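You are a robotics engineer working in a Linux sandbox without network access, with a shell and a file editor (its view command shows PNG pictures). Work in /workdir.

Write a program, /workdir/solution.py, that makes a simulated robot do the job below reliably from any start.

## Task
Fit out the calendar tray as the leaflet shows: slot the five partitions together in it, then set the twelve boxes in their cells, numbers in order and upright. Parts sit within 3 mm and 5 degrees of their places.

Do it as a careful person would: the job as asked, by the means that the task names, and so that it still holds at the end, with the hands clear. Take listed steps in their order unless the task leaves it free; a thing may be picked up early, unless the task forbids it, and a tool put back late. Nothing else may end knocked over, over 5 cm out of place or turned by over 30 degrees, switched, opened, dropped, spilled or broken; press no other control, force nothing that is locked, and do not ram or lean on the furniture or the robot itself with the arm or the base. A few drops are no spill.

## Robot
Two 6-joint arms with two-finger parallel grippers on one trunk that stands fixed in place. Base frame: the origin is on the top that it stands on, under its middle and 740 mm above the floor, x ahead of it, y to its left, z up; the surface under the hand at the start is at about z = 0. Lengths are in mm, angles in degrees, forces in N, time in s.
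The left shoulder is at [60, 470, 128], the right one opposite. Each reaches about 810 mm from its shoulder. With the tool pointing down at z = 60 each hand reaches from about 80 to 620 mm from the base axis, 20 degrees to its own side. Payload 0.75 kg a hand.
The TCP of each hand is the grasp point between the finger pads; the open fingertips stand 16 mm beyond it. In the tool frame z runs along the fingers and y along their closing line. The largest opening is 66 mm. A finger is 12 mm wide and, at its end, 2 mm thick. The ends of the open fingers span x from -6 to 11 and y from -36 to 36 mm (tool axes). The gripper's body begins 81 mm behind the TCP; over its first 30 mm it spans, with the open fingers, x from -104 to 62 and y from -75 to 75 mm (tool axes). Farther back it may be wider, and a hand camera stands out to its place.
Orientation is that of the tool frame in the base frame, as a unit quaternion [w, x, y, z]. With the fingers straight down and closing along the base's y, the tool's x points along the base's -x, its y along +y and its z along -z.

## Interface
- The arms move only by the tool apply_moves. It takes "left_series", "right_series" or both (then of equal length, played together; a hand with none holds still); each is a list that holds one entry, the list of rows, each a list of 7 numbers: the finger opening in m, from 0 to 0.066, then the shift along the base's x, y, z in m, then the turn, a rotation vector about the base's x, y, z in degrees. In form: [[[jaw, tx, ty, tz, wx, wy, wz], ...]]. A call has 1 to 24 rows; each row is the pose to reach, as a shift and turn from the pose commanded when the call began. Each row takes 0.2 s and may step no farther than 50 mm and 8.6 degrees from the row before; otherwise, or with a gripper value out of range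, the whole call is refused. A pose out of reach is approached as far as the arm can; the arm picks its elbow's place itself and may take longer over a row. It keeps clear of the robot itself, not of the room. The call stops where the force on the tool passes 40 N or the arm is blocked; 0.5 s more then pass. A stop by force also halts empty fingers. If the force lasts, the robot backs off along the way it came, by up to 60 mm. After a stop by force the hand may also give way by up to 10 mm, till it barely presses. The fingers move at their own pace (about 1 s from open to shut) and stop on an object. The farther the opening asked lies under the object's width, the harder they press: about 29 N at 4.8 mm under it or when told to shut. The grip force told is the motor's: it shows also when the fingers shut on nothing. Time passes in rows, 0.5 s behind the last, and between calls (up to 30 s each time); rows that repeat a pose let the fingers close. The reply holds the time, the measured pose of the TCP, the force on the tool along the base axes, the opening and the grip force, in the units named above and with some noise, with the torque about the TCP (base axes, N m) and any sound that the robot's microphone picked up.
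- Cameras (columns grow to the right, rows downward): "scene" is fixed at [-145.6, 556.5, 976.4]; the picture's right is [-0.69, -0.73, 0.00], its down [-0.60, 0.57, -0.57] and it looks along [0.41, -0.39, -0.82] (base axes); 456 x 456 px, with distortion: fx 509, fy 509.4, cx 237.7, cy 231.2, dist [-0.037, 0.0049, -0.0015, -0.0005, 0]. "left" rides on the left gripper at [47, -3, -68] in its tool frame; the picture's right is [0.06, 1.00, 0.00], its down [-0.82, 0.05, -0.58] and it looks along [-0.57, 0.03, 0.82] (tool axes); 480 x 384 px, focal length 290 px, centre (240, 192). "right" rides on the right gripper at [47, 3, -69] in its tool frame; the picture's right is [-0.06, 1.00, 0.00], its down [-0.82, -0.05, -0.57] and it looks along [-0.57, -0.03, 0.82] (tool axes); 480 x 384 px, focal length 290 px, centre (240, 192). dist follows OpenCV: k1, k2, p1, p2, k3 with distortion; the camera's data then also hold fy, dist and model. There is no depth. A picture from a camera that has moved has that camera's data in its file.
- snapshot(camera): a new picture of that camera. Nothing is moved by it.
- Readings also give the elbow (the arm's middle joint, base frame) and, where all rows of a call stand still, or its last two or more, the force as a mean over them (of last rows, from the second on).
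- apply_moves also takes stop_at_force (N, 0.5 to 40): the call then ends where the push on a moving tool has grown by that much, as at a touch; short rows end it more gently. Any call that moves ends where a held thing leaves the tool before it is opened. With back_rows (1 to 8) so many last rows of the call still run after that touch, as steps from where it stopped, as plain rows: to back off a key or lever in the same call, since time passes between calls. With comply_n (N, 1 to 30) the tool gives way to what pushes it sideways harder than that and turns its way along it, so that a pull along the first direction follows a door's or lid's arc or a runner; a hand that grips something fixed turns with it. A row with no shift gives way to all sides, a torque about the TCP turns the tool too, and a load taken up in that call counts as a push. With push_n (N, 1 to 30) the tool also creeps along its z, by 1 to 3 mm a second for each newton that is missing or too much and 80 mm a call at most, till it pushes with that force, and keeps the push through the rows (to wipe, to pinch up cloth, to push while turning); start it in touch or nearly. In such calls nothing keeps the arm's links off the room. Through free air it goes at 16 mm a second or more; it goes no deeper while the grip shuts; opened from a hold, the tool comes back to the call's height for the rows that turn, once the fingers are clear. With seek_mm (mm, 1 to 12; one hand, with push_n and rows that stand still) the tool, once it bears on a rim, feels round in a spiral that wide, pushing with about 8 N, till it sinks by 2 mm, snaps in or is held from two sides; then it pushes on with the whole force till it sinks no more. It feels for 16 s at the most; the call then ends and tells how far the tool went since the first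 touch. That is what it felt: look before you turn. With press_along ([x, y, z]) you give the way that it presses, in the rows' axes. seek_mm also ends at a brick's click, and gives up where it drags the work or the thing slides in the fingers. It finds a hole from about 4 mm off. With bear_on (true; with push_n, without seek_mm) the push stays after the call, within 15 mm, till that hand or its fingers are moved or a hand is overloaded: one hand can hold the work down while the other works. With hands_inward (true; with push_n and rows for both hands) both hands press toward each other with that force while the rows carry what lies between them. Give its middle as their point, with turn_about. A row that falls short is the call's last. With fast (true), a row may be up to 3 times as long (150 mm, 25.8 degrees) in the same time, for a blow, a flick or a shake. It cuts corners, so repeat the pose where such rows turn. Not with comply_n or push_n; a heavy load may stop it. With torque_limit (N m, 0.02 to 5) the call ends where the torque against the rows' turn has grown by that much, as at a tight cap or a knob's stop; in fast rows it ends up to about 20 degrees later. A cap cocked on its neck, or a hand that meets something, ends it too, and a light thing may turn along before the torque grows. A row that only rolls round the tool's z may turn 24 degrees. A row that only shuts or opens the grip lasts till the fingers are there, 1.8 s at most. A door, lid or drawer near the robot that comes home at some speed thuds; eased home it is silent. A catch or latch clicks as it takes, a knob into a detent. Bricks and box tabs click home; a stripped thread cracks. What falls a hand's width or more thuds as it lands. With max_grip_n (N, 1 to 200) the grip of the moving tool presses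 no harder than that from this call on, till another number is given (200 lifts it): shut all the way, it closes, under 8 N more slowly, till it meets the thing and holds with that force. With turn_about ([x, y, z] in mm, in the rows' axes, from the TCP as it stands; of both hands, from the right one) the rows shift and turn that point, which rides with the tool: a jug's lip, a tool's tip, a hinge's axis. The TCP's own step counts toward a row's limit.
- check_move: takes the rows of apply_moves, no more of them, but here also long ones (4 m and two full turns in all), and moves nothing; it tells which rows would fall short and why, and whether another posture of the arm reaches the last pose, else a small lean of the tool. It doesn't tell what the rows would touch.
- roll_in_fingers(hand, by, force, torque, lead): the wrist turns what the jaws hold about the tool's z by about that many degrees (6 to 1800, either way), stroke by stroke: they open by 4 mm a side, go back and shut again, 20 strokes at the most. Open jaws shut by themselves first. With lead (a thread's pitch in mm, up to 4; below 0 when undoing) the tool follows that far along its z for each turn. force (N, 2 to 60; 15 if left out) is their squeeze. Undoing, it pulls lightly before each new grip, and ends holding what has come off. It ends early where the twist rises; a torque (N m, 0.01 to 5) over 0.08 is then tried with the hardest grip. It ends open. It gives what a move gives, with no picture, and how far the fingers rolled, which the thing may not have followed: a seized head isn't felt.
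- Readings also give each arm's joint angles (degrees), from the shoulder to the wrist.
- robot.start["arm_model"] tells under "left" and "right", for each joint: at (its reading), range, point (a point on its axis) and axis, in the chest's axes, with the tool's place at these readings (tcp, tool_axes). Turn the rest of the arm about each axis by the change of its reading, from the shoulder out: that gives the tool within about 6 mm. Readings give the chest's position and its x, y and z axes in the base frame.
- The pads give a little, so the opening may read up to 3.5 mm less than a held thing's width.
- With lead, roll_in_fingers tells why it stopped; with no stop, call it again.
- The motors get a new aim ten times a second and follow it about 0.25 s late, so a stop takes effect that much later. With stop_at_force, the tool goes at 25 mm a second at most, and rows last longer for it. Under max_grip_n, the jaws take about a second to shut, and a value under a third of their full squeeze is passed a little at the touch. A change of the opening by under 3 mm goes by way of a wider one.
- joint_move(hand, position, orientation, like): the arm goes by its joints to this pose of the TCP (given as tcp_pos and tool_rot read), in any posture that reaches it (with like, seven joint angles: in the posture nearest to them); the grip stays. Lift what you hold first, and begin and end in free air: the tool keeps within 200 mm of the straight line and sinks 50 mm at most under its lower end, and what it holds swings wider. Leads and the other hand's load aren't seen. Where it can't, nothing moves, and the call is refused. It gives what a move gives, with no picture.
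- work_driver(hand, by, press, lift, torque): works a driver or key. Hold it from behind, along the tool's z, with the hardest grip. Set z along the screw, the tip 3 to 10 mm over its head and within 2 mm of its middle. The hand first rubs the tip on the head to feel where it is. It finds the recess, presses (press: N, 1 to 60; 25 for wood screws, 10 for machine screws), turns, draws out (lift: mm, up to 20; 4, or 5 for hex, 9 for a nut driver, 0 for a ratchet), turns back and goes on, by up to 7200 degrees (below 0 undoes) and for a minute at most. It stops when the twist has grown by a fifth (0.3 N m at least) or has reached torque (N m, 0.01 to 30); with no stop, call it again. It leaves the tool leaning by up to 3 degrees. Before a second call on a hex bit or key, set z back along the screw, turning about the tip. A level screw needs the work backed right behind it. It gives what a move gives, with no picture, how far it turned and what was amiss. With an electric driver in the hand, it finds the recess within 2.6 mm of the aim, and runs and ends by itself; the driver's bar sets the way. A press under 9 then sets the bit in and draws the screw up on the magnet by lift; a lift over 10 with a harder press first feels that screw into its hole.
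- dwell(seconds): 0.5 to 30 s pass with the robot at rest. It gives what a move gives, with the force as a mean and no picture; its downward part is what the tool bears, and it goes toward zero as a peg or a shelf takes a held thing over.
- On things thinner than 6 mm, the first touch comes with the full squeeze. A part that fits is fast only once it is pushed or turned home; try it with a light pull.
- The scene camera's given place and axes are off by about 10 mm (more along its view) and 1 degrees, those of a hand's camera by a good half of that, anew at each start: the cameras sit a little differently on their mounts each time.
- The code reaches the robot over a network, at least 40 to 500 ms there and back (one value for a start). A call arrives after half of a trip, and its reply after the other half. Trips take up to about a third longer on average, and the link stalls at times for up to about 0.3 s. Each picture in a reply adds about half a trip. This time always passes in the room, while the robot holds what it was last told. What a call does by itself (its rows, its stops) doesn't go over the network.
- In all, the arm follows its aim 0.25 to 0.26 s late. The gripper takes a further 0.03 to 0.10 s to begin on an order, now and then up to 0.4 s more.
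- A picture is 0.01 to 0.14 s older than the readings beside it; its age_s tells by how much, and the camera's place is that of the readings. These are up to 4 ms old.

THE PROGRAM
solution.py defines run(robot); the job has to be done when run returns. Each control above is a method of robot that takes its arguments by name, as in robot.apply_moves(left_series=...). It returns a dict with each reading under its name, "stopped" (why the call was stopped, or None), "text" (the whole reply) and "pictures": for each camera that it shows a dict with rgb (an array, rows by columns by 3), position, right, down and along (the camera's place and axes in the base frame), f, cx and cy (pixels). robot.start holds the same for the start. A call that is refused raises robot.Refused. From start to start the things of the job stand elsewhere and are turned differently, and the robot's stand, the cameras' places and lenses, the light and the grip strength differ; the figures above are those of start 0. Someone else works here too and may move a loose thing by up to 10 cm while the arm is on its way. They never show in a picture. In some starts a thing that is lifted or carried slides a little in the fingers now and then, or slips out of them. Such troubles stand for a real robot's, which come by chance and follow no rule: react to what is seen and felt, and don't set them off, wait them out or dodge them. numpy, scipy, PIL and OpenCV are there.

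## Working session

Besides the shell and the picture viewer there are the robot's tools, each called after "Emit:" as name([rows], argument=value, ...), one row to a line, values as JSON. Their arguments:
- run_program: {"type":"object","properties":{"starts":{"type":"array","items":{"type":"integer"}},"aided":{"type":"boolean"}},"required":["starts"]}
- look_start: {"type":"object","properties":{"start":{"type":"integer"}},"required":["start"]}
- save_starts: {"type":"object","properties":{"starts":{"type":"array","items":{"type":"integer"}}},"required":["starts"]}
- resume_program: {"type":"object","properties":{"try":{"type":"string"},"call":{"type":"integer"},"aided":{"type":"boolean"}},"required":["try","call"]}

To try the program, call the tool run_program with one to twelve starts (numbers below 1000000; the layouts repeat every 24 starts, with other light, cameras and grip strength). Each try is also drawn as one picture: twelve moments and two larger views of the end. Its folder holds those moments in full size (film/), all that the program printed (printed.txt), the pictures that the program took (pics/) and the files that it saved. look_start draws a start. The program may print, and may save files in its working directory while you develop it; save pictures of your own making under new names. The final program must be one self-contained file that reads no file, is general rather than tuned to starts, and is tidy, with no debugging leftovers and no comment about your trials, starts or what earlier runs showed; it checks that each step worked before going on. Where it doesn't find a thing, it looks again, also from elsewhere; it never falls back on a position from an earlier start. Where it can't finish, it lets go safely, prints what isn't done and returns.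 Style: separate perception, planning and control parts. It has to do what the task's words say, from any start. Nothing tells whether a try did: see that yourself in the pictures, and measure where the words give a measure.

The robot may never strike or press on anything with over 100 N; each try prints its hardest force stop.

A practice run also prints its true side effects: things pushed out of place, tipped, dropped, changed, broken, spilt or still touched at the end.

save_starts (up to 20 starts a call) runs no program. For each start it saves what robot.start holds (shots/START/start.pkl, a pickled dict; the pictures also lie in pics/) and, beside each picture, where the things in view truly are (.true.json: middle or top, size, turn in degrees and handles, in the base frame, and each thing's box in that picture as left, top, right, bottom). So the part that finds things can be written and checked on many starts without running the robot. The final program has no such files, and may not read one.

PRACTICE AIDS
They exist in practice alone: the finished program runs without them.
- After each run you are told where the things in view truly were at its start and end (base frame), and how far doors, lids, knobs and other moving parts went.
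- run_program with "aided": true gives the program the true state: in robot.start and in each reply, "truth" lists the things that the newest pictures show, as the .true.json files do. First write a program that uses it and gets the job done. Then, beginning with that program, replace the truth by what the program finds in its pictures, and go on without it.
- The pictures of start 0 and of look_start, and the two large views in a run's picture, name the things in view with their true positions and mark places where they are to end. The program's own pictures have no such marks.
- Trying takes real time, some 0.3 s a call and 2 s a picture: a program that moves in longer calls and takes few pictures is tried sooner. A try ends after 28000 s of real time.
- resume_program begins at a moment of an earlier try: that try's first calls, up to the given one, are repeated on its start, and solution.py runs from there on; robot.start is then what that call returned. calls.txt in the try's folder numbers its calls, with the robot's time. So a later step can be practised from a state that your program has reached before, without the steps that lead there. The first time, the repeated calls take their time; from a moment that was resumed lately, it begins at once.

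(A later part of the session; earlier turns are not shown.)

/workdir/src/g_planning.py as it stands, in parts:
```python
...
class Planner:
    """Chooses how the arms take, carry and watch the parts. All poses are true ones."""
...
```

```bash
cd /workdir; cat src/g_planning.py
```

```text
# =====================================================================================
# Planning: grips, routes and viewpoints
# =====================================================================================

PINCH = np.array([3.0, 0.0, 9.0])
TRAVEL_HEIGHT = 82.0
CLUTTER_HEIGHT = FLOOR + KNOB_TOP
ROW_SHIFT, ROW_TURN = 42.0, 7.5
SHORT_OF_WALL, SWAY = 1.0, 3.5

Grip = namedtuple("Grip", "hand width cost")
Move = namedtuple("Move", "arm grip target seat")


def gap_for(width):
    """The opening with which the fingers come and go."""
    return min(WIDEST, width + 16)


def grips_of(kind):
    """The hand's poses in a part's frame: low on a box's knob, or on a partition's upper edge."""
    leans = range(-30, 31, 5)
    if kind.is_box:
        options = [(0, KNOB_AT, BOX_HEIGHT + 8 + abs(lean) / 17, yaw, lean) for yaw in range(0, 360, 10) for lean in leans]
    else:
        spots = (-45, -30, -15, 0, 15, 30, 45) if kind is LONG else (-50, -6, 0, 6, 50)
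        options = [(x, 0, CARD_HEIGHT - (13 if kind is SHORT and abs(x) > 20 else 17), yaw, lean)
                   for x in spots for yaw in (0, 180) for lean in leans]
    return [Grip(hand_pose(x, y, z, yaw, lean) @ pose(-PINCH), 2 * KNOB_RADIUS if kind.is_box else CARD,
                 abs(x) / 30 + ((lean + 5) / 21) ** 2) for x, y, z, yaw, lean in options]


def body_grips(kind):
    """The hand's poses across a box's body, from all round it."""
    return [Grip(hand_pose(0, 0, BOX_HEIGHT / 2, yaw, lean) @ pose(-PINCH - (0, 0, back)),
                 kind.size[1 if yaw % 180 == 0 else 0], back / 8)
            for yaw in range(0, 360, 90) for lean in range(-180, 180, 10) for back in (0, 6, 12)]


def approach(hand):
    """The way up from a grip along which open fingers stay beside what they straddle."""
    closing = hand[:3, 1]
    return unit(UP - closing[2] * closing)


def standing(placed, shape):
    """The pose, raised or lowered till the shape touches the table."""
    return raised(placed, -apply(placed, np.concatenate([solid.corners for solid in shape]))[:, 2].min())


def edge_points(shape, spacing):
    edges = np.concatenate([solid.edges for solid in shape])
    return np.concatenate([np.linspace(a, b, 2 + int(np.linalg.norm(b - a) / spacing))[:-1] for a, b in edges])


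def in_rows(way):
    """Cuts a way, given as a function of the shares done, into steps that fit a row each."""
    trial = way(np.linspace(0, 1, 7))
    steps = np.array([difference(a, b) for a, b in zip(trial, trial[1:])]).reshape(-1, 2, 3)
    count = math.ceil(len(steps) * np.max(np.linalg.norm(steps, axis=2) / (ROW_SHIFT, ROW_TURN)) + 1e-6)
    return way(np.arange(1, count + 1) / count)


def straight(start, goal, pace=ROW_SHIFT):
    """The rows from one pose to another, `pace` mm long at most and with turns to match."""
    change = difference(start, goal)
    limits = pace, min(ROW_TURN, pace / 3)
    count = max(1, math.ceil(np.max(np.linalg.norm(change.reshape(2, 3), axis=1) / limits)))
    return [displaced(start, change * (i + 1) / count) for i in range(count)]


def entry_path(kind, target, toward, wrist):
    """A part's poses on its way into the tray, the first just over it and the last well inside.

    It goes in with one end or corner first, a little short of the wall. The wrist alone then
    swings it to that wall, so that the wall and not the aim decides where the rest comes down.
    A partition also sways as it sinks, so that its other end finds its groove.
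    """
    way = np.sign(apply(inverse(target), toward)) * (1, kind.is_box, 0)
    lip, rise, first, lean_on = (CARD_HEIGHT - BOX_BEVEL, 4, 1.5, 1.5) if kind.is_box else (RIM - FLOOR, 10, 3, 1.2)
    tilt = np.cross((0, 0, 1), way * rise / kind.size) / RAD
    swung = tilt - np.cross((0, 0, 1), way * (SHORT_OF_WALL + lean_on) / wrist[2]) / RAD
    stages = [(-SHORT_OF_WALL, 0, -6, tilt), (-SHORT_OF_WALL, 0, first, tilt), (lean_on, 0, first + 2, swung)]
    if kind.is_box:
        stages += [(lean_on, 0, 12, swung), (0, 0, 14, np.zeros(3))]
    else:
        stages += [(lean_on, aside, depth, swung + (aside / wrist[2] / RAD, 0, 0))
                   for aside, depth in zip([SWAY, -SWAY] * 4 + [0], np.linspace(6, 15, 9))]
    return [target @ pose(way * along + (0, aside, lip - depth)) @ turned_about(way * kind.size / 2, turn)
            for along, aside, depth, turn in stages]


class Obstacles:
    """The faces of many convex solids, to measure how far points keep from them."""

    def __init__(self, bodies):
        solids = [(body.pose, solid) for body in bodies for solid in body.shape]
        self.normals = np.concatenate([solid.normals @ placed[:3, :3].T for placed, solid in solids])
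        self.offsets = np.concatenate([solid.offsets + solid.normals @ placed[:3, :3].T @ placed[:3, 3]
                                       for placed, solid in solids])
        self.starts = np.cumsum([0] + [len(solid.offsets) for _, solid in solids[:-1]])

    def distance(self, points):
        return np.maximum.reduceat(points @ self.normals.T - self.offsets, self.starts, axis=1).min()


class Planner:
    """Chooses how the arms take, carry and watch the parts. All poses are true ones."""

    BODY_POINTS = edge_points(GRIPPER_BODY, 30)

    def __init__(self, arms, world):
        self.arms, self.world = arms, world
        self.grips, self.failed = {kind: grips_of(kind) for kind in KINDS}, []

    def _slack(self, arm, hands):
        return arm.kinematics.slack(self.world.calibration.joints(arm.side, hands))

    def _obstacles(self, arm, beside=None, hands=()):
        """All that an arm must keep clear of, save one part; `hands` are poses of the other hand."""
        bodies = [body for body in self.world.bodies() if body not in (beside, arm.load)]
        gripper = GRIPPER_BODY + finger_shape(WIDEST)
        return Obstacles(bodies + self.world.surroundings() + [Frame(hand, gripper) for hand in hands])

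    def _room(self, arm, hand, points, obstacles, floor=CLUTTER_HEIGHT):
        """How far the given points of the hand, and with a margin the bulk of the arm, keep clear."""
        body = apply(hand, self.BODY_POINTS)
        forearm = np.linspace(*arm.kinematics.joint_places(arm.kinematics.solve(hand))[1:], 6)
        return min(obstacles.distance(apply(hand, points)), obstacles.distance(body) - 8,
                   body[:, 2].min() - floor - 8, obstacles.distance(forearm) - 50)

    def _grip_costs(self, grips):
        """The grips' own costs, higher for those like the ones that have just failed."""
        hands = np.array([grip.hand for grip in grips])
        unlike = [np.sum((hands - grip.hand)[:, :3, :3] ** 2, axis=(1, 2)) for grip in self.failed]
        return np.array([grip.cost for grip in grips]) + sum(np.exp(-each) for each in unlike)

    def _costs(self, arm, kind, places):
        """For each of these places of a part and each grip, how awkward it is; infinite if out of reach.

        A stretched elbow counts against a grip: it makes the hand's height uncertain.
        """
        hands = np.asarray(places)[:, None] @ np.array([grip.hand for grip in self.grips[kind]])
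        joints = self.world.calibration.joints(arm.side, hands)
        slack = np.minimum(arm.kinematics.slack(joints), self._slack(arm, raised(hands, TRAVEL_HEIGHT)))
        stretch = np.maximum(0, 68 - joints[..., 2]) / 14
        return np.where(slack > 3, self._grip_costs(self.grips[kind]) + 2 * np.exp(-slack / 8) + stretch ** 2, np.inf)

    def _leg(self, part, start, target):
        """The best cost, arm and grip that take a part from one place to another; None if there is none."""
        costs = np.array([self._costs(arm, part.kind, [start, target]).sum(0) for arm in self.arms])
        fingers = edge_points(finger_shape(gap_for(self.grips[part.kind][0].width)), 5)
        obstacles = self._obstacles(self.arms[0], beside=part)
        for side, index in zip(*np.unravel_index(np.argsort(costs, axis=None), costs.shape)):
            arm, grip = self.arms[side], self.grips[part.kind][index]
            if np.isinf(costs[side, index]):
                break
            if all(self._room(arm, raised(place @ grip.hand, 2), fingers, obstacles) > 2.5 for place in (start, target)):
                return costs[side, index], arm, grip
        return None

    def _stopovers(self, part, seat):
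        """Where a part may wait for a new grip: a partition in free grooves, a box on the bare table."""
        if not part.is_box:
            return [(self.world.place_of(other), other) for other in self.world.free_seats([part.kind])
                    if other is not seat]
        return [(flat_pose(x, y, 0, yaw), None) for x, y in self.world.bare_spots(part) for yaw in range(0, 360, 30)]

    def next_move(self, part, seat):
        """Takes a part to its seat if one easy grip does it, or else to a stopover; None if nothing does."""
        target = self.world.place_of(seat)
        direct = self._leg(part, part.pose, target)
        best, bar = (Move(*direct[1:], target, seat), direct[0] - 3) if direct else (None, np.inf)
        stopovers = self._stopovers(part, seat) if bar > 0 else []
        if stopovers:
            places = [part.pose, target] + [place for place, _ in stopovers]
            costs = np.array([self._costs(arm, part.kind, places) for arm in self.arms])
            totals = sum((costs[:, end, None] + costs[:, 2:]).min((0, 2)) for end in (0, 1))
            totals += [np.linalg.norm(place[:2, 3] - target[:2, 3]) / 1000 for place, _ in stopovers]
            for index in np.argsort(totals)[:40]:
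                if totals[index] >= bar:
                    break
                place, groove = stopovers[index]
                first, second = self._leg(part, part.pose, place), self._leg(part, place, target)
                if first and second and first[0] + second[0] < bar:
                    return Move(*first[1:], place, groove)
        return best

    def _clear(self, arm, hand, grip, obstacles):
        """Whether open fingers can come down to a pose that may lean far, and close there."""
        fingers = edge_points(finger_shape(gap_for(grip.width)), 6)
        way = [shifted(hand, height * approach(hand)) for height in (0, 20, 50)]
        return (self._slack(arm, np.array(way)).min() > 4 and apply(hand, fingers)[:, 2].min() > 4
                and all(self._room(arm, each, fingers, obstacles, RACK_HEIGHT) > 2 for each in way))

    def _set_downs(self, arm, grip, lean, part):
        """The poses of a part on bare table in which it is held with this lean of the hand, the easiest first."""
        places = np.array([standing(hand_pose(0, 0, 0, yaw, lean) @ inverse(grip.hand), part.shape)
                           for yaw in range(0, 360, 30)])
        places[:, :2, 3] = -places[:, :2, 2] * BOX_HEIGHT / 2
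        places = np.concatenate([shifted(places, (*spot, 0)) for spot in self.world.bare_spots(part)] or [places[:0]])
        slack = np.minimum(*(self._slack(arm, raised(places @ grip.hand, height)) for height in (0, TRAVEL_HEIGHT)))
        return [places[index] for index in np.argsort(-slack)[:40] if slack[index] > 8]

    def righting(self, part):
        """Takes a fallen box to bare table, as nearly upright as one grip can turn it; None if none holds it."""
        grips, options = self.grips[part.kind][::2] + body_grips(part.kind), []
        for grip, cost in zip(grips, self._grip_costs(grips)):
            steep, roll = 180 - tilt_of(part.pose @ grip.hand), abs((part.pose @ grip.hand)[2, 1]) / RAD
            if steep < 48 and roll < 35:
                for lean in (0, -15, 15, -30, 30, 42):
                    tilt = tilt_of(hand_pose(0, 0, 0, 0, lean) @ inverse(grip.hand))
                    options.append((cost + tilt / 12 + 10 * (tilt > 33) + (steep / 25) ** 2 + (lean / 25) ** 2 + roll / 12,
                                    grip, lean))
        obstacles = self._obstacles(self.arms[0], beside=part)
        for _, grip, lean in sorted(options, key=lambda option: option[0]):
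            for arm in self.arms:
                if self._clear(arm, part.pose @ grip.hand, grip, obstacles):
                    for place in self._set_downs(arm, grip, lean, part):
                        if self._clear(arm, place @ grip.hand, grip, obstacles):
                            return Move(arm, grip, place, None)
        return None

    def awkwardness(self, part):
        return min(self._costs(arm, part.kind, [part.pose]).min() for arm in self.arms)

    def can_place(self, arm, target):
        """Whether an arm can bring its load to a place, as it now sits in the fingers."""
        hand, fingers = target @ arm.grip, edge_points(finger_shape(arm.opening), 5)
        return (self._slack(arm, np.array([hand, raised(hand, 40)])).min() > -3
                and self._room(arm, hand, fingers, self._obstacles(arm)) > -2)

    def entry(self, arm, target, attempt):
        """The load's way into the tray; the end near the shoulder leads, save in every third attempt."""
        shoulder, wrist = arm.kinematics.shoulder, apply(arm.grip, (0, 0, -arm.kinematics.lengths[2]))
        near, far = (entry_path(arm.load.kind, target, toward, wrist)
                     for toward in (shoulder, 2 * target[:3, 3] - shoulder))
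        return far if attempt % 3 == 2 and self._slack(arm, raised(far[0] @ arm.grip, 40)) > 1 else near

    def pressing(self, part, target):
        """The arm, and its pose at the end, that presses a part's highest end home with shut fingers."""
        if part.is_box:
            spot, yaws = (0, KNOB_AT, KNOB_TOP), range(0, 360, 30)
        else:
            spot, yaws = (math.copysign(part.kind.size[0] / 2 - 30, part.pose[2, 0]), 0, CARD_HEIGHT), (90, -90)
        fingers = edge_points(finger_shape(0), 5)
        for lean, yaw, arm in itertools.product((0, -10, 10, -20, 20), yaws, self.arms):
            hand = target @ hand_pose(*spot, yaw, lean) @ pose(-FINGERTIP)
            if (self._slack(arm, np.array([hand, raised(hand, TRAVEL_HEIGHT)])).min() > 5
                    and self._room(arm, raised(hand, 2), fingers, self._obstacles(arm, beside=part)) > 1):
                return arm, hand
        return None, None

    def _carried_points(self, arm):
        points = edge_points(finger_shape(arm.opening), 12)
        if arm.load:
            points = np.vstack([points, apply(inverse(arm.grip), edge_points(arm.load.shape[:1], 20)),
                                apply(inverse(arm.grip), edge_points(arm.load.shape, 300))])
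        return points

    def aloft(self, arm, hand, height=TRAVEL_HEIGHT):
        """The pose lifted, if need be, till the fingers and their load are at this height."""
        return raised(hand, max(0, height - apply(hand, self._carried_points(arm))[:, 2].min()))

    def _ways(self, arm, start, goal):
        """Ways over everything between two poses, the plainest first."""
        kinematics = arm.kinematics
        for extra, hubs in itertools.product((0, 30, 70), ((), (1,), (0,), (0, 1))):
            ends = [kinematics.within_reach(self.aloft(arm, hand, TRAVEL_HEIGHT + extra))
                    for hand in (start, raised(goal, 10))]
            corners = [ends[0], *(self._at_hub(arm, ends[end]) for end in hubs), ends[1]]
            way = ends[:1] + [kinematics.within_reach(hand) for a, b in zip(corners, corners[1:])
                              for hand in in_rows(lambda shares: kinematics.sweep(a, b, shares))]
            if self._slack(arm, np.array(way)).min() > min(0, self._slack(arm, start)) - 1:
                yield way

    def route(self, arm, goal):
        """The rows that lift the hand, take it over everything and lower it to the goal; None if blocked."""
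        if self._slack(arm, goal) < 0:
            return None
        start, points = self.world.hand(arm), self._carried_points(arm)
        obstacles = self._obstacles(arm, hands=[self.world.hand(other) for other in self.arms if other is not arm])
        for margin in (12, 4):
            for way in self._ways(arm, start, goal):
                at_first, at_last = (self._room(arm, hand, points, obstacles) - 2 for hand in (way[0], way[-1]))
                if all(self._room(arm, hand, points, obstacles) > min(margin, at_first, max(at_last, 0)) for hand in way):
                    return straight(start, way[0]) + way[1:] + straight(way[-1], goal)
        return None

    @staticmethod
    def _at_hub(arm, hand):
        """The hand as it is turned on the wrist, drawn back to the open space before the shoulder."""
        joints = arm.kinematics.solve(hand)
        hub = arm.kinematics.forward(np.array([min(joints[0], 35), 0, 85, *joints[3:]]))
        return arm.kinematics.within_reach(raised(hub, max(hand[2, 3], 170) - hub[2, 3]))

    def viewpoint(self, arm, point, options, hands=()):
        """The first of the options (bearing, slope, distance) from which an open hand can look at a point."""
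        obstacles, fingers = self._obstacles(arm, hands=hands), edge_points(finger_shape(WIDEST), 12)
        for bearing, slope, distance in options:
            turn = hand_pose(0, 0, 0, bearing, 72 - slope)[:3, :3]
            camera = point - distance * rotation((0, 0, bearing)) @ rotation((0, slope, 0))[:, 0]
            hand = pose(camera - turn @ arm.mount[:3, 3], turn)
            if (self._slack(arm, hand) > 8 and self.aloft(arm, hand)[2, 3] == hand[2, 3]
                    and self._room(arm, hand, fingers, obstacles) > 25):
                yield hand
```

```bash
cd /workdir; cat src/h_control.py
```

```text
# =====================================================================================
# Control
# =====================================================================================

class Trouble(Exception):
    """A step didn't work."""


def tool_pose(reply, side):
    w, x, y, z = reply[f"{side}_tool_rot"]
    return pose(reply[f"{side}_tcp_pos"], Rotation.from_quat([x, y, z, w]).as_matrix())


def camera_pose(picture):
    axes = np.array([picture["right"], picture["down"], picture["along"]]).T
    return pose(picture["position"], Rotation.from_matrix(axes).as_matrix())


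class Arm:
    """One arm: what it reads, where it is meant to be, what it was told for that, and what it holds."""

    def __init__(self, side, start):
        self.side, self.sign = side, 1 if side == "right" else -1
        self.kinematics = Kinematics(start["arm_model"][side], start["chest position"])
        self.read, self.opening = tool_pose(start, side), start[f"{side}_opening"]
        self.given_mount = inverse(self.read) @ camera_pose(start["pictures"][side])
        self.mount, self.tint = self.given_mount, 0
        self.jaw, self.heading, self.bias = WIDEST, np.zeros(6), np.zeros(6)
        self.load = self.grip = self.width = self.source = None
        self.resume()

    @property
    def joints(self):
        return self.kinematics.solve(self.read)

    @property
    def holds(self):
        """Whether the shut fingers stand as far apart as they do on the load."""
        return self.load is not None and max(0.8, self.width - 4) < self.opening < self.width + 3

    def posed(self, x, y, z, yaw, lean):
        """A pose that is given for the right hand, mirrored for the left one."""
        return hand_pose(x, y * self.sign, z, yaw * self.sign, lean)

    def resume(self):
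        """Goes on from where the arm stands, when its last command isn't known."""
        self.meant, self.trips = self.read, 0
        self.told = self.command_for(self.read)

    def command_for(self, goal):
        """The command under which the arm moves on to a pose, in spite of its joints' sag and friction."""
        joints = self.kinematics.solve(goal)
        change = joints - self.kinematics.solve(self.meant)
        self.meant, self.heading = goal, np.where(np.abs(change) > 0.03, np.sign(change), self.heading)
        lever = math.sin(RAD * (joints[1] + self.kinematics.crank)) + math.sin(RAD * (joints[1] + joints[2]))
        sag = np.array([0, 0.9 * lever - 0.1, 0.33, 0, 0.05, 0])
        play = np.array([0.1, 0.23 + 0.6 * lever, 0.45, 0.12, 0.18, 0.15])
        return displaced(self.kinematics.forward(joints - sag + play * self.heading), self.bias)

    def learn_bias(self, gain):
        """Takes up a share of the miss that the arm shows in free air."""
        miss = gain * difference(self.read, self.meant)
        self.bias, self.meant = self.bias + miss, displaced(self.meant, -miss)

    def row(self, command):
        change = difference(self.told, command)
        return [self.jaw / 1000, *(change[:3] / 1000).tolist(), *change[3:].tolist()]


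class Driver:
    """Moves the arms and takes the pictures."""

    ROWS_A_CALL = 20
    BLOCKED_LAG = 7.0
    RUN_UP = np.array([0, 0.6, 0.6, 0, -1.2, 0])

    def __init__(self, robot, world):
        self.robot, self.world = robot, world

    def snapshot(self, arm):
        picture = self.robot.snapshot(camera=arm.side)["pictures"][arm.side]
        arm.read = camera_pose(picture) @ inverse(arm.given_mount)
        return picture

    def look(self, arm):
        return self.world.view(arm, self.snapshot(arm))

    def _play(self, paths):
        """Runs arms through poses in terms of their readings."""
        commands = {}
        for arm, path in paths.items():
            corners = [arm.told, *(arm.command_for(goal) for goal in path + path[-1:])]
            commands[arm] = [row for a, b in zip(corners, corners[1:]) for row in straight(a, b)]
        count = max(len(rows) for rows in commands.values())
        for first in range(0, count, self.ROWS_A_CALL):
            series, before = {}, {arm: arm.told for arm in commands}
            for arm, rows in commands.items():
                rows = (rows + rows[-1:] * count)[first:min(first + self.ROWS_A_CALL, count)]
                series[f"{arm.side}_series"], arm.told = [[arm.row(row) for row in rows]], rows[-1]
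            try:
                reply = self.robot.apply_moves(**series)
            except self.robot.Refused as refusal:
                for arm in paths:
                    arm.told, arm.meant = before[arm], arm.read
                raise Trouble(f"the move was refused: {refusal}") from refusal
            for arm in self.world.arms:
                arm.read, arm.opening = tool_pose(reply, arm.side), reply[f"{arm.side}_opening"]
            if reply["stopped"]:
                for arm in paths:
                    arm.resume()
                raise Trouble(f"the move was stopped: {reply['stopped']}")

    def _reading_for(self, arm, hand):
        return arm.kinematics.forward(self.world.calibration.joints(arm.side, arm.kinematics.within_reach(hand)))

    def travel(self, routes):
        """Takes arms through free air along routes of true poses."""
        self._play({arm: [self._reading_for(arm, hand) for hand in route] for arm, route in routes.items()})
        for arm in routes:
            arm.trips += 1
            arm.learn_bias(max(0.25, 1 / arm.trips))

    def _creep(self, arm, readings, pace):
        corners = [arm.meant, *readings]
        self._play({arm: [row for a, b in zip(corners, corners[1:]) for row in straight(a, b, pace)]})

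    def glide(self, arm, hands, pace=3.0):
        """Takes a hand through true poses by `pace` mm a row; it may bear on things."""
        self._creep(arm, [self._reading_for(arm, hand) for hand in hands], pace)

    def lower(self, arm, hand, heights, way=UP):
        """Comes straight down over a true pose through these heights; tells whether the way was free."""
        for height in heights:
            if self.held_up(arm):
                return False
            self.glide(arm, [shifted(hand, height * way)])
        return not self.held_up(arm)

    def home_in(self, arm, hand, heights, way=UP):
        """Comes down over a true pose in free air and corrects its aim at these heights.

        Shoulder and elbow take a run-up to each, so that they slide the same way as on the way ahead.
        """
        for height in heights:
            goal = self._reading_for(arm, shifted(hand, height * way))
            run_up = arm.kinematics.forward(arm.kinematics.solve(goal) - self.RUN_UP)
            self._creep(arm, [run_up, run_up, goal], pace=3)
            if height < heights[0] and self.held_up(arm):
                raise Trouble("something is in the way")
            arm.learn_bias(0.5)

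    def make_up_depth(self, arm):
        """Pushes on by as much as the hand has stayed over its aim."""
        lag = arm.read[2, 3] - arm.meant[2, 3]
        if lag > 1.5:
            self._creep(arm, [raised(arm.meant, -min(lag, 4))], pace=1)

    def held_up(self, arm):
        return arm.read[2, 3] - arm.meant[2, 3] > self.BLOCKED_LAG

    def lift(self, arm, height):
        """Goes straight up from where the hand stands, slowly at first."""
        hand, arm.meant = self.world.hand(arm), arm.read
        self.glide(arm, [raised(hand, min(height, 10))])
        if height > 10:
            self.glide(arm, [raised(hand, height)], pace=6)

    def set_jaw(self, arm, opening):
        """Opens or shuts the fingers with the joints at ease."""
        arm.jaw, arm.heading = opening, np.zeros(6)
        self._play({arm: [arm.meant] * 2})
```

```bash
cd /workdir; cat src/i_job.py
```

```text
# =====================================================================================
# The job
# =====================================================================================

# Poses (x, y, z, yaw, lean) of the right hand.
REST = (250, -350, 240, 0, 0)
SURVEY = [(300, -190, 280, -165, -20), (340, -170, 280, 150, -20), (220, -270, 280, 100, -20),
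          (380, -270, 280, 70, -10), (380, -390, 280, 30, -10), (360, -510, 280, -10, -15), (260, -350, 280, -95, -15)]


class Job:
    ROUNDS, TRIES_A_KIND, TRIES_A_SEARCH, TRIES_AN_ENTRY, TRIES_A_PRESS = 3, 4, 8, 6, 5
    SURELY_INSIDE = 11.0

    def __init__(self, robot):
        self.arms = [Arm(side, robot.start) for side in ("left", "right")]
        self.world = World(self.arms)
        self.planner, self.driver = Planner(self.arms, self.world), Driver(robot, self.world)

    # ---- Getting about and looking

    def other(self, arm):
        return self.arms[1 - self.arms.index(arm)]

    def go(self, arm, goal):
        route = self.planner.route(arm, goal)
        if not route:
            raise Trouble("there is no free way")
        self.driver.travel({arm: route})

    def rest(self, *arms):
        """Takes these hands out of the way; where one is hemmed in, the other hand makes room first."""
        for arm in arms:
            if np.linalg.norm(difference(arm.read, arm.posed(*REST))[:3]) > 40:
                if not self.planner.route(arm, arm.posed(*REST)):
                    self.go(self.other(arm), self.other(arm).posed(*REST))
                self.go(arm, arm.posed(*REST))

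    def aim_camera(self, arm, point, options, hands=()):
        """Takes a hand to the first of these viewpoints that it can get to; tells whether there was one."""
        arm.jaw = WIDEST
        for hand in itertools.islice(self.planner.viewpoint(arm, point, options, hands), 5):
            route = self.planner.route(arm, hand)
            if route:
                self.driver.travel({arm: route})
                return True
        return False

    def look_at(self, point, options):
        """A view of a point by the nearer hand that can take one."""
        for arm in sorted(self.arms, key=lambda arm: np.linalg.norm(point - arm.kinematics.shoulder)):
            if not arm.load:
                if not self.other(arm).load:
                    self.rest(self.other(arm))
                if self.aim_camera(arm, point, options):
                    return self.driver.look(arm)
        raise Trouble("there is no place to look from")

    def look_around(self, point, distances):
        """Views of a point from all sides that a hand can get to."""
        views = []
        for bearing in (-90, 180, 0, 90):
            with contextlib.suppress(Trouble):
                views.append(self.look_at(point, [(bearing + aside, slope, distance) for distance in distances
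                                                  for aside in (0, 25, -25) for slope in (55, 45, 65, 75)]))
        if not views:
            raise Trouble("there is no place to look from")
        return views

    def scan(self, turn):
        """Views of the whole table, with the hands turned by so many degrees from their usual way."""
        views = []
        for x, y, z, yaw, lean in SURVEY:
            routes = {arm: self.planner.route(arm, arm.posed(x, y, z, yaw + turn, lean)) for arm in self.arms}
            routes = {arm: route for arm, route in routes.items() if route}
            if routes:
                self.driver.travel(routes)
                views += [self.driver.look(arm) for arm in routes]
        self.rest(*self.arms)
        return views

    def survey(self):
        """Finds the cameras' true places, the tray, the arms' errors, the leaflet and the parts."""
        self.rest(*self.arms)
        views = self.scan(0)
        for arm in self.arms:
            own = [view for view in views if view.side == arm.side]
            arm.mount, arm.tint = locate_camera(own, arm.mount), table_tint(own)
            for view in own:
                view.mount, view.tint = arm.mount, arm.tint
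                view.cover_fingers(WIDEST)
        if not self.world.find_tray(views) and not self.world.find_tray(self.scan(20)):
            raise Trouble("the tray isn't to be seen")
        for arm in self.arms:
            for bearing, distance in ((40, 290), (90, 250), (130, 270), (0, 220)):
                options = [(arm.sign * (bearing + aside), slope, distance)
                           for aside in (0, 15, -15) for slope in (60, 50, 70)]
                if self.aim_camera(arm, self.world.tray.pose[:3, 3], options):
                    self.world.calibrate(self.driver.look(arm))
            self.rest(arm)
        self.world.calibration.anchor()
        self.world.refresh(views)
        self.world.find_leaflet(views)
        self.world.update(views)
        self.world.note_racks()

    def examine(self, part, attempt):
        """Looks at a loose part from close by; tells whether it, or one like it, stands there."""
        turns = np.roll((90, -90, 60, -60, 120, -120, 30, -30, 150, -150, 0, 180), -2 * attempt)
        view = self.look_at(part.middle, [(yaw_of(part.pose) + turn, slope, distance)
                                          for distance in (230, 290) for turn in turns for slope in (55, 65, 45)])
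        return self.world.recognise(view, part)

    def search(self, kind, attempt):
        """Looks around where a part went missing, or else all over the table; picks up a box that has fallen."""
        world, near = self.world, self.world.last_seen.pop(kind, None)
        views = self.scan(15 * (-1) ** attempt) if near is None else self.look_around(near, (320, 270, 220))
        world.update(views)
        if kind.is_box and not any(part.kind is kind for part in world.loose()):
            for point in itertools.islice(spot_strays(world.evidences(views, kind)), 3):
                part = world.add_fallen(self.look_around(point, (200, 250, 310)), kind, point)
                if part:
                    self.stand_up(part)
                    return

    def find(self, kind):
        """A loose part of this kind that has just been seen from close by."""
        examined = []
        for attempt in range(self.TRIES_A_SEARCH):
            alike = [part for part in self.world.loose() if part.kind.colour == kind.colour and part not in examined
                     and self.planner.awkwardness(part) < np.inf]
            part = min(alike, key=lambda part: (part.kind is not kind, self.planner.awkwardness(part)), default=None)
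            if part is None or part.kind is not kind and kind in self.world.last_seen:
                self.search(kind, attempt)
            else:
                examined.append(part)
                if self.examine(part, attempt) and part.kind is kind:
                    return part
        raise Trouble(f"no {kind.name} is to be seen")

    # ---- Handling

    def pick(self, part, move):
        arm, grip, driver = move.arm, move.grip, self.driver
        aims = (40, 29) if not part.is_box else (31, 20, 8) if grip.width < BOX_HEIGHT else (55, 42, 20)
        self.rest(self.other(arm))
        arm.jaw, believed = WIDEST, part.pose
        self.go(arm, self.planner.aloft(arm, raised(part.pose @ grip.hand, aims[0] + 10)))
        if not self.world.refine(driver.look(arm), part) or np.abs(step_between(believed, part.pose)).max() > 12:
            raise Trouble("it isn't where it was")
        arm.jaw, hand = gap_for(grip.width), part.pose @ grip.hand
        driver.home_in(arm, hand, aims, approach(hand))
        if not driver.lower(arm, hand, (0,) if part.is_box else (14, 0), approach(hand)):
            raise Trouble("something is in the fingers' way")
        driver.set_jaw(arm, 0)
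        arm.load, arm.grip, arm.width = part, inverse(part.pose) @ self.world.hand(arm), grip.width
        arm.source, part.seat = (part.pose, part.seat), None
        self.check_grip(arm)
        driver.lift(arm, 36)
        self.check_grip(arm)

    @staticmethod
    def check_grip(arm):
        if not arm.holds:
            raise Trouble("it isn't in the fingers")

    def sight(self, arm, watchers):
        """Measures the load against the tray, and with that its place in the hand."""
        self.check_grip(arm)
        if not self.world.track(arm, [self.driver.look(each) for each in (arm, *watchers)]):
            raise Trouble("it can't be made out in the hand")

    def take_aim(self, arm, watchers, target):
        self.sight(arm, watchers)
        if not self.planner.can_place(arm, target):
            raise Trouble("it hangs askew in the fingers")

    def post_watcher(self, arm, target):
        """Puts the other hand where it sees the load from the side, which the holding hand doesn't."""
        options = [(yaw_of(target) + turn, slope, distance) for distance in (240, 280, 320) for slope in (45, 35)
                   for turn in (60, -60, 120, -120, 45, -45, 135, -135, 30, -30, 150, -150)]
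        hands = [raised(target @ arm.grip, height) for height in (0, 40, 80)]
        posted = self.aim_camera(self.other(arm), apply(target, (0, 0, 45)), options, hands)
        return [self.other(arm)] if posted else []

    def insert(self, arm, watchers, target, attempt):
        """One try at bringing the load so far into its place in the tray that it can be let go."""
        driver, part, path = self.driver, arm.load, self.planner.entry(arm, target, attempt)
        driver.home_in(arm, path[0] @ arm.grip, (20,))
        self.take_aim(arm, watchers, target)
        driver.home_in(arm, path[0] @ arm.grip, (10, 0))
        driver.glide(arm, [placed @ arm.grip for placed in path[1:]], pace=2)
        if not part.is_box:
            driver.make_up_depth(arm)
            self.check_entry(arm, watchers, target)
        driver.lower(arm, target @ arm.grip, (10, -1))
        part.pose = self.world.hand(arm) @ inverse(arm.grip)
        if step_between(target, part.pose)[2] > self.SURELY_INSIDE:
            self.check_entry(arm, watchers, target)

    def check_entry(self, arm, watchers, target):
        """Looks whether the load has entered; if not, turns it level, so that it won't wedge on its way out."""
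        self.sight(arm, watchers)
        if not has_entered(arm.load, target):
            self.driver.glide(arm, [raised(target, foot_heights(arm.load, target).max() + 1) @ arm.grip], pace=2)
            raise Trouble("it has caught on an edge")

    def enter(self, arm, watchers, target):
        """Tries again and again till the load is in its place, or has left the fingers there."""
        for attempt in range(self.TRIES_AN_ENTRY):
            try:
                return self.insert(arm, watchers, target, attempt)
            except Trouble:
                if not arm.holds:
                    return
                self.driver.lift(arm, (target @ arm.grip)[2, 3] + 70 - self.world.hand(arm)[2, 3])
                if not self.planner.can_place(arm, target):
                    break
        raise Trouble("it won't go in")

    def press(self, part, target):
        arm, hand = self.planner.pressing(part, target)
        if arm is None:
            raise Trouble("no hand can press it home")
        self.rest(self.other(arm))
        arm.jaw, proud = 0, foot_heights(part, target).max()
        self.go(arm, self.planner.aloft(arm, hand))
        self.driver.home_in(arm, hand, (proud + 20, proud + 8))
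        self.driver.lower(arm, hand, [*np.arange(proud - 6, 0, -8), -3])
        self.driver.lift(arm, 36)

    def seated_view(self, part, turn):
        """A view of a part in the tray from its side; `turn` picks another one."""
        turns = np.roll((70, -70, 110, -110, 50, -50, 130, -130), -turn)
        return self.look_at(part.middle, [(yaw_of(part.pose) + aside, slope, distance)
                                          for distance in (230, 290) for aside in turns for slope in (50, 60, 40)])

    def settle(self, part, views):
        """Sees that a part which was let go in the tray has gone home, and presses it there if it hasn't."""
        target = self.world.place_of(part.seat)
        for attempt in range(self.TRIES_A_PRESS):
            if self.world.measure_seated(part, views):
                if sits_at(part, target):
                    part.pose = target
                    return
                if has_entered(part, target):
                    self.press(part, target)
            views = [self.seated_view(part, attempt)]
        part.seat = None
        raise Trouble("it hasn't gone home")

    def set_down(self, arm, target):
        """Stands the load on the table or in its rack."""
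        self.driver.home_in(arm, target @ arm.grip, (55,))
        self.take_aim(arm, [], target)
        self.driver.home_in(arm, target @ arm.grip, (35, 16))
        self.driver.lower(arm, target @ arm.grip, (6, -2))
        arm.load.pose = target

    def place(self, arm, target, seat):
        part = arm.load
        above = target if seat is None else raised(self.planner.entry(arm, target, 0)[0], 30)
        self.go(arm, self.planner.aloft(arm, above @ arm.grip))
        if seat is None:
            self.set_down(arm, target)
            self.let_go(arm)
            return
        watchers = self.post_watcher(arm, target)
        self.enter(arm, watchers, target)
        part.seat = seat
        self.let_go(arm)
        self.settle(part, [self.driver.look(each) for each in (arm, *watchers)])

    def let_go(self, arm):
        arm.load, arm.meant = None, arm.read
        self.driver.set_jaw(arm, gap_for(arm.width))
        self.driver.lift(arm, 36)

    def lay_down(self, arm, places):
        """Brings the load down at one of these places till it bears there, however it hangs in the hand."""
        for place in places:
            route = self.planner.route(arm, self.planner.aloft(arm, place @ arm.grip))
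            if route:
                self.driver.travel({arm: route})
                self.driver.home_in(arm, place @ arm.grip, (60, 45))
                self.driver.lower(arm, place @ arm.grip, range(30, -5, -8))
                self.world.forget(arm.load, place[:3, 3])
                self.let_go(arm)
                return
        raise Trouble("there is no room to put it down")

    def stand_up(self, part):
        """Takes a box that lies awry to bare table, and turns it upright or part of the way there."""
        move = self.planner.righting(part)
        try:
            if move is None:
                raise Trouble("no hand can pick it up")
            self.pick(part, move)
            self.lay_down(move.arm, [move.target])
        finally:
            if part in self.world.parts and not any(arm.load is part for arm in self.arms):
                self.world.forget(part, part.middle)

    def put_back(self, arm):
        """Takes the load back to where it stood, or else to bare table."""
        self.rest(self.other(arm))
        if tilt_of(arm.source[0]) < 5:
            with contextlib.suppress(Trouble):
                self.place(arm, *arm.source)
        if arm.holds:
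            held = standing(self.world.hand(arm) @ inverse(arm.grip), arm.load.shape)
            self.lay_down(arm, [pose((x, y, held[2, 3]), held[:3, :3]) for x, y in self.world.bare_spots(arm.load)])

    def free_hands(self):
        """After a trouble, puts away what the hands still hold, and opens those that have lost their load."""
        for arm in self.arms:
            if arm.holds:
                self.put_back(arm)
            if arm.load:
                if arm.load.is_box:
                    self.world.forget(arm.load, self.world.hand(arm)[:3, 3])
                arm.load.pose = arm.source[0]
                self.let_go(arm)

    # ---- The steps

    def fill(self, kind):
        """Brings a part of this kind to the farthest of its free seats, which leaves the nearer ones as stopovers."""
        part = self.find(kind)
        seat = max(self.world.free_seats([kind]),
                   key=lambda seat: np.linalg.norm(self.world.place_of(seat)[:2, 3] - part.pose[:2, 3]))
        while part.seat is not seat:
            move = self.planner.next_move(part, seat)
            if move is None:
                raise Trouble("no hand can take it there")
            self.planner.failed.append(move.grip)
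            self.pick(part, move)
            self.place(move.arm, move.target, move.seat)
            self.planner.failed.clear()

    def inspect(self, kinds):
        """Sees that the seated parts of these kinds are still home."""
        tray = self.world.tray.pose
        views = [self.look_at(apply(tray, (along, 0, RIM)), [(yaw_of(tray) + turn + aside, slope, 270)
                                                             for aside in (0, 25, -25) for slope in (55, 65, 45)])
                 for along, turn in ((-30, 40), (30, 140))]
        for part in [part for part in self.world.parts if part.seat and part.kind in kinds]:
            self.settle(part, views)

    def attempt(self, name, step, *arguments):
        """Runs a step with free hands; tells whether it worked."""
        try:
            self.free_hands()
            step(*arguments)
            return True
        except Trouble as trouble:
            print(f"{name}: {trouble}")
            return False

    def complete(self, kinds, must_wait):
        """Fills the seats of these kinds in their order; where they `must_wait`, none is passed over."""
        for _ in range(self.ROUNDS):
            for kind in kinds:
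                failures = 0
                while self.world.free_seats([kind]) and failures < self.TRIES_A_KIND:
                    failures += not self.attempt(kind.name, self.fill, kind)
                if must_wait and self.world.free_seats([kind]):
                    break
            if self.attempt("inspection", self.inspect, kinds) and not self.world.free_seats(kinds):
                return True
        return not self.world.free_seats(kinds)

    def run(self):
        if self.attempt("survey", self.survey) and self.complete((LONG, SHORT), must_wait=True):
            self.complete(BOXES, must_wait=False)

    def finish(self):
        """Takes the hands away, empty, and says what is left to do."""
        for _ in range(3):
            if self.attempt("withdrawing", self.rest, *self.arms):
                break
        missing = [seat.kind.name for seat in self.world.free_seats()]
        print(f"Not done: {', '.join(missing)}." if missing else "The tray is fitted out.")


def run(robot):
    job = Job(robot)
    try:
        job.run()
    finally:
        job.finish()
```

```bash
cd /workdir; cat dev/hooks.py dev/full.py dev/e12.py dev/mk.sh dev/off.py dev/ed.py; cat dev/plancheck.py
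```

```text
import builtins
def show(name,views,fit=None,bodies=()):
    sheet(name+'.png',[draw(v,fit.samples if fit else (),bodies,scale=2) for v in views],min(len(views),2))
ST={'r':None,'stat':Counter()}
def N(): return ST['r'].n
def hook(cls,name):
    def deco(f):
        old=getattr(cls,name); setattr(cls,name,lambda s,*a,**k: f(old,s,*a,**k))
    return deco
@hook(Driver,'_play')
def _(old,s,paths,**kw):
    try: return old(s,paths,**kw)
    finally:
        for a in paths: say(f'   [{N()}] {a.side[0]} at',a.read[:3,3],'miss',difference(a.meant,a.read),'F',np.round(s.robot.last[a.side+'_force']).astype(int),a.opening,*(['rel',step_between(ST['t'],s.world.hand(a)@inverse(a.grip))] if a.load and ST.get('t') is not None else []))
@hook(World,'_fit_load')
def _(old,s,arm,views,leeway,swing):
    g0=arm.grip; f=old(s,arm,views,leeway,swing); p=arm.load
    say(f'  [{N()}] follow',leeway+swing/100,np.array([f.agreement(b,v) for v in views for b in (p,s.tray)]).ravel(),'slid',step_between(inverse(g0),inverse(views[0].carrier.pose)@p.pose),'rel',step_between(ST['t'],p.pose) if ST.get('t') is not None else '')
    if not f.confirms(p,s.tray) and not swing or ST.get('pics'): show(f'{N()}follow{leeway}',views,f)
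    if not f.confirms(p,s.tray): ST['stat']['unsure']+=1
    return f
@hook(World,'refine')
def _(old,s,v,p):
    p0=p.pose; r=old(s,v,p); say(f'  [{N()}] refine',p.kind.name,r,step_between(p0,p.pose))
    if not r or ST.get('pics'): show(f'{N()}refine',[v],None,[p])
    return r
@hook(World,'recognise')
def _(old,s,v,p):
    p0,k=p.pose,p.kind; r=old(s,v,p); say(f'  [{N()}] recognise',k.name,'->',p.kind.name,r,step_between(p0,p.pose))
    if not r or k is not p.kind or ST.get('pics'): show(f'{N()}recognise',[v],None,[p]); ST['stat']['notthere' if not r else 'otherkind' if k is not p.kind else 'pics']+=1
    return r
@hook(World,'update')
def _(old,s,views,doubted=None):
    b=list(s.parts); old(s,views,doubted)
    say(f'  [{N()}] update: gone',[p.kind.name for p in b if p not in s.parts],'new',[(p.kind.name,*np.round(p.pose[:2,3]).astype(int).tolist(),round(yaw_of(p.pose)),round(float(p.agreement),2)) for p in s.parts if p not in b])
@hook(World,'calibrate')
def _(old,s,v):
    r=old(s,v); say('  calibrate',v.side,r); return r
@hook(Job,'pick')
def _(old,s,part,move):
    ST['t']=None; say(f'== [{N()}]',part.kind.name,move.arm.side,'from',part.pose[:2,3],round(yaw_of(part.pose)),'to',move.target[:2,3],'seat' if move.seat else 'table','grip',move.grip.hand[:3,3],'w',move.grip.width,'lean',round(180-tilt_of(part.pose@move.grip.hand)),'tilt',round(tilt_of(part.pose)),'->',round(tilt_of(move.target)))
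    old(s,part,move)
@hook(Job,'place')
def _(old,s,arm,target,seat):
    ST['t']=target; old(s,arm,target,seat); ST['t']=None
@hook(World,'_fit_seated')
def _(old,s,p,views,leeway):
    f=old(s,p,views,leeway); t=s.place_of(p.seat)
    say(f'  [{N()}] seated',p.kind.name,leeway,np.array([f.agreement(b,v) for v in views for b in (p,s.tray)]).ravel(),'rel',step_between(t,p.pose),'sits',sits_at(p,t))
    if not sits_at(p,t) or f.agreement(p)[0]<.65 or not f.confirms(p,s.tray) or ST.get('pics'): show(f'{N()}seated{leeway}',views,f)
    return f
@hook(Job,'press')
def _(old,s,p,t):
    say(f'  [{N()}] PRESS',p.kind.name); ST['stat']['press'+p.kind.name[0]]+=1; old(s,p,t)
@hook(Job,'insert')
def _(old,s,arm,watchers,target,attempt):
    key=('B' if arm.load.is_box else 'P')+str(attempt)
    try: old(s,arm,watchers,target,attempt); ST['stat'][key+'+']+=1
    except Trouble as t: say(f'  [{N()}] INSERT FAILED',t); ST['stat'][key+'-']+=1; raise
@hook(Job,'fill')
def _(old,s,kind):
    try: old(s,kind)
    except Trouble as t: say(f'[{N()}] TROUBLE',kind.name,t); raise
    dump((N(),s),f'ck{16-len(s.world.free_seats())}.pkl')
@hook(Job,'inspect')
def _(old,s,kinds):
    say(f'== [{N()}] INSPECT'); n=N(); old(s,kinds); ST['stat']['insp'+str(N()-n)]+=1
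@hook(Job,'survey')
def _(old,s):
    old(s); say('survey: tray',s.world.tray.pose[:3,3],len(s.world.parts),'parts'); dump((N(),s),'ck_survey.pkl')
def dev_run(robot,body,ck=None):
    r=ST['r']=Spy(robot); t0=time.process_time()
    if ck: r.n,j=undump('/workdir/runs/'+ck,r)
    else: j=Job(r)
    try: body(j)
    except BaseException: say(traceback.format_exc()); print(traceback.format_exc()[-400:])
    finally:
        r.save(); print('free',len(j.world.free_seats()),'calls',r.n,'cpu',round(time.process_time()-t0),dict(sorted(ST['stat'].items())))
def body(j):
    try: j.run()
    finally: j.finish()
def run(robot): dev_run(robot,body)
# resumes from a checkpoint and fills the next boxes
CK={104:8,106:12,107:14}
def body(j):
    j.planner=Planner(j.arms,j.world)
    for kind in [k for k in BOXES if j.world.free_seats([k])][:2]: j.attempt(kind.name,j.fill,kind) or j.free_hands()
    for l in open('dev.txt'):
        if 'follow' in l: print(l.strip()[:5],l[l.index('slid'):l.index('rel')])
def run(robot):
    s=int(os.getcwd().split('start')[1].split('_')[0]); dev_run(robot,body,f'022_start{s}/ck{CK[s]}.pkl')
#!/bin/bash
cd /workdir; cat src/*.py dev/wrap.py "$@" > solution.py; python -m pyflakes solution.py 2>/dev/null; python -c "import ast;ast.parse(open('solution.py').read())"
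# offline replay: exec(open('dev/off.py').read()); load(run) defines the run's own code or the current one
import pickle,os,sys,glob
os.chdir('/workdir'); OFFLINE=True
class Done(Exception): pass
class Fake:
    class Refused(Exception): pass
    def __init__(s,run,first=1):
        s.L=pickle.load(open(f'/workdir/runs/{run}/log.pkl','rb')); s.i=first; s.start=s.L[first-1][2]
    def __getattr__(s,name):
        def call(**kw):
            if s.i>=len(s.L): raise Done
            n,k,rep=s.L[s.i]; s.i+=1
            assert n==name,(s.i,n,name); return rep
        return call
def plain():
    "the current sources with the dev helpers but no hooks"
    exec(''.join(open(f).read() for f in sorted(glob.glob('/workdir/src/*.py')))+open('/workdir/dev/wrap.py').read(),globals())
def view_at(L,i,j,opening=66):
    side=L[i][1]['camera']; a=[a for a in j.arms if a.side==side][0]
    pic=L[i][2]['pictures'][side]; a.read=camera_pose(pic)@inverse(a.given_mount); a.opening=opening; return j.world.view(a,pic)
def sub(f,a,b):
    f='/workdir/'+f; s=open(f).read(); assert s.count(a)==1,(f,a,s.count(a)); open(f,'w').write(s.replace(a,b))
def between(f,a,b,new):
    f='/workdir/'+f; s=open(f).read(); i=s.index(a); k=s.index(b,i) if b else len(s); open(f,'w').write(s[:i]+new+s[k:])
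# a kinematic dry run of the whole job on saved surveys: python dev/plancheck.py [jitter] [-v]
exec(open('/workdir/dev/off.py').read()); plain()
jit=float(sys.argv[1]) if len(sys.argv)>1 else 0; V='-v' in sys.argv
import json
TR=json.load(open('dev/truth.json')); NUM='one two three four five six seven eight nine ten eleven twelve'.split()
class Ideal:
    def __init__(s,j): s.j=j
    def travel(s,routes):
        for a,r in routes.items(): put(s.j,a,r[-1])
def put(j,a,hand): a.read=a.kinematics.forward(j.world.calibration.joints(a.side,hand)); assert not np.isnan(a.read).any()
stat=Counter(); J3={'l':[],'s':[],'b':[]}
files=sorted(glob.glob('runs/01[89]_start*/ck_survey.pkl'),key=lambda f:int(f.split('start')[1].split('/')[0]))
if '-h' in sys.argv: files=files[::2]
if os.environ.get('S'): files=[f for f in files if f.split('start')[1].split('/')[0] in os.environ['S'].split(',')]
def why(j,arm,goal):
    P=j.planner; kin,start,points=arm.kinematics,j.world.hand(arm),P._carried_points(arm); obstacles=P._obstacles(arm,hands=[j.world.hand(j.other(arm))])
    print(arm.side,arm.load and arm.load.kind.name,'from',start[:3,3],kin.solve(start),'to',goal[:3,3],kin.solve(goal),P._slack(arm,goal))
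    for extra,by_hub in itertools.product((0,70),(False,True)):
        first,last=(kin.within_reach(P.aloft(arm,h,TRAVEL_HEIGHT+extra)) for h in (start,raised(goal,10)))
        corners=[first,*(P._at_hub(arm,h) for h in (first,last) if by_hub),last]
        over=[kin.within_reach(h) for a,b in zip(corners,corners[1:]) for h in in_rows(lambda s:kin.sweep(a,b,s))]
        print(' ',extra,by_hub,round(P._room(arm,first,points,obstacles)),round(P._slack(arm,np.array(over)).min()),np.round([P._room(arm,h,points,obstacles) for h in over]).astype(int))
oldgo=Job.go
def go(s,arm,goal):
    try: oldgo(s,arm,goal)
    except Trouble:
        if V: why(s,arm,goal)
        raise
Job.go=go
for f in files:
    n,j=undump(f); j.planner=P=Planner(j.arms,j.world); W=j.world; j.driver=Ideal(j); out=[]; rng=np.random.default_rng(len(f)+int(jit))
    seen=W.parts; W.last_seen={}; W.note_racks(); W.parts=[Part(LONG if t['name'][0]=='l' else SHORT if t['name'][0]=='s' else BOXES[NUM.index(t['name'].split()[1])],flat_pose(*t['centre'][:2],t['foot_top_z'][0],t['yaw'])) for t in TR[f.split('start')[1].split('/')[0]] if t['name'].endswith(('box','partition'))]
    W.parts+=[p for p in seen if min(np.linalg.norm(p.pose[:2,3]-q.pose[:2,3]) for q in W.parts)>22 and not any(overlap(p,q) for q in W.parts)]
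    if len(W.parts)!=17 or len({p.kind for p in W.parts})!=14: print(f,'parts',len(W.parts),[k.name for k in KINDS if not any(p.kind is k for p in W.parts)])
    for kind in (LONG,LONG,SHORT,SHORT,SHORT,*BOXES):
        if '-p' in sys.argv and kind.colour!=GREY: break
        if not any(p.kind is kind for p in W.loose()): continue
        try:
            part=min([p for p in W.loose() if p.kind is kind],key=P.awkwardness)
            if jit and part.is_box:
                for _ in range(50):
                    d=rng.uniform(-jit,jit,2); new=shifted(part.pose,(*d,0))@flat_pose(0,0,0,rng.uniform(-30,30))
                    if np.hypot(*d)<jit and Obstacles(W.others(part)+W.surroundings()).distance(new[None,:3,3]+(0,0,10))>40: part.pose=new; break
            seat=max(W.free_seats([kind]),key=lambda s:np.linalg.norm(W.place_of(s)[:2,3]-part.pose[:2,3]))
            while part.seat is not seat:
                m=P.next_move(part,seat)
                if m is None: raise Trouble('no move')
                a=m.arm; j.rest(j.other(a)); a.opening=66; j.go(a,P.aloft(a,part.pose@m.grip.hand)); put(j,a,raised(part.pose@m.grip.hand,36))
                a.load,a.grip,a.opening=part,m.grip.hand,(12.4 if part.is_box else 2.4); part.seat=None
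                above=m.target if m.seat is None else raised(P.entry(a,m.target,0)[0],30)
                j.go(a,P.aloft(a,above@a.grip))
                stat['askew']+=not P.can_place(a,m.target)
                w=j.post_watcher(a,m.target) if m.seat else [1]
                put(j,a,m.target@m.grip.hand); e=a.joints[2]; put(j,a,raised(m.target@m.grip.hand,36)); a.load=None; a.opening=gap_for(m.grip.width); part.pose,part.seat=m.target,m.seat
                if m.seat: J3[kind.name[0]].append(e)
                stat['legs']+=1; stat['stop'+kind.name[0]]+=m.seat is not seat; stat['nowatch']+=not w
                if not part.is_box: out.append(f"{kind.name[0]}{a.side[0]}{apply(m.grip.hand,PINCH)[0]:.0f}/{180-tilt_of(m.grip.hand):.0f}:{e:.0f}"+('' if w else '!'))
        except Trouble as t: print(f,kind.name,t); stat['trouble']+=1; [setattr(a,'load',None) for a in j.arms]; W.parts.remove(part)
    if V: print(f[5:16],W.tray.pose[:2,3].round(),*out)
print(dict(stat),{k:np.percentile(v,(0,10,50)).round() for k,v in J3.items() if v})
```

```bash
cd /workdir; cat >> dev/wrap.py <<'E'
Grips=namedtuple("Grips","hands costs")
def renew(j):
    j.planner=Planner(j.arms,j.world); W=j.world
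    if not hasattr(W,'last_seen'): W.last_seen={}
    if not hasattr(W,'racks'): W.racks=[]
    for a in j.arms:
        if not hasattr(a,'width'): a.width=None
E
(time python dev/plancheck.py 0) 2>&1 | tail -8 & (python dev/plancheck.py 100 2>&1 | tail -12); wait
```

```text
runs/018_start5/ck_survey.pkl parts 18 []
runs/019_start16/ck_survey.pkl parts 18 []
{'askew': 0, 'legs': 450, 'stopl': 0, 'nowatch': 2, 'stops': 18, 'stopb': 24} {'l': array([52., 60., 69.]), 's': array([56., 59., 75.]), 'b': array([52., 59., 70.])}

real	1m43.257s
user	1m35.789s
sys	0m5.449s
runs/018_start5/ck_survey.pkl parts 18 []
runs/019_start13/ck_survey.pkl box 5 there is no free way
runs/019_start16/ck_survey.pkl parts 18 []
{'askew': 0, 'legs': 454, 'stopl': 0, 'nowatch': 2, 'stops': 18, 'stopb': 29, 'trouble': 1} {'l': array([52., 60., 69.]), 's': array([56., 59., 75.]), 'b': array([55., 59., 69.])}
```

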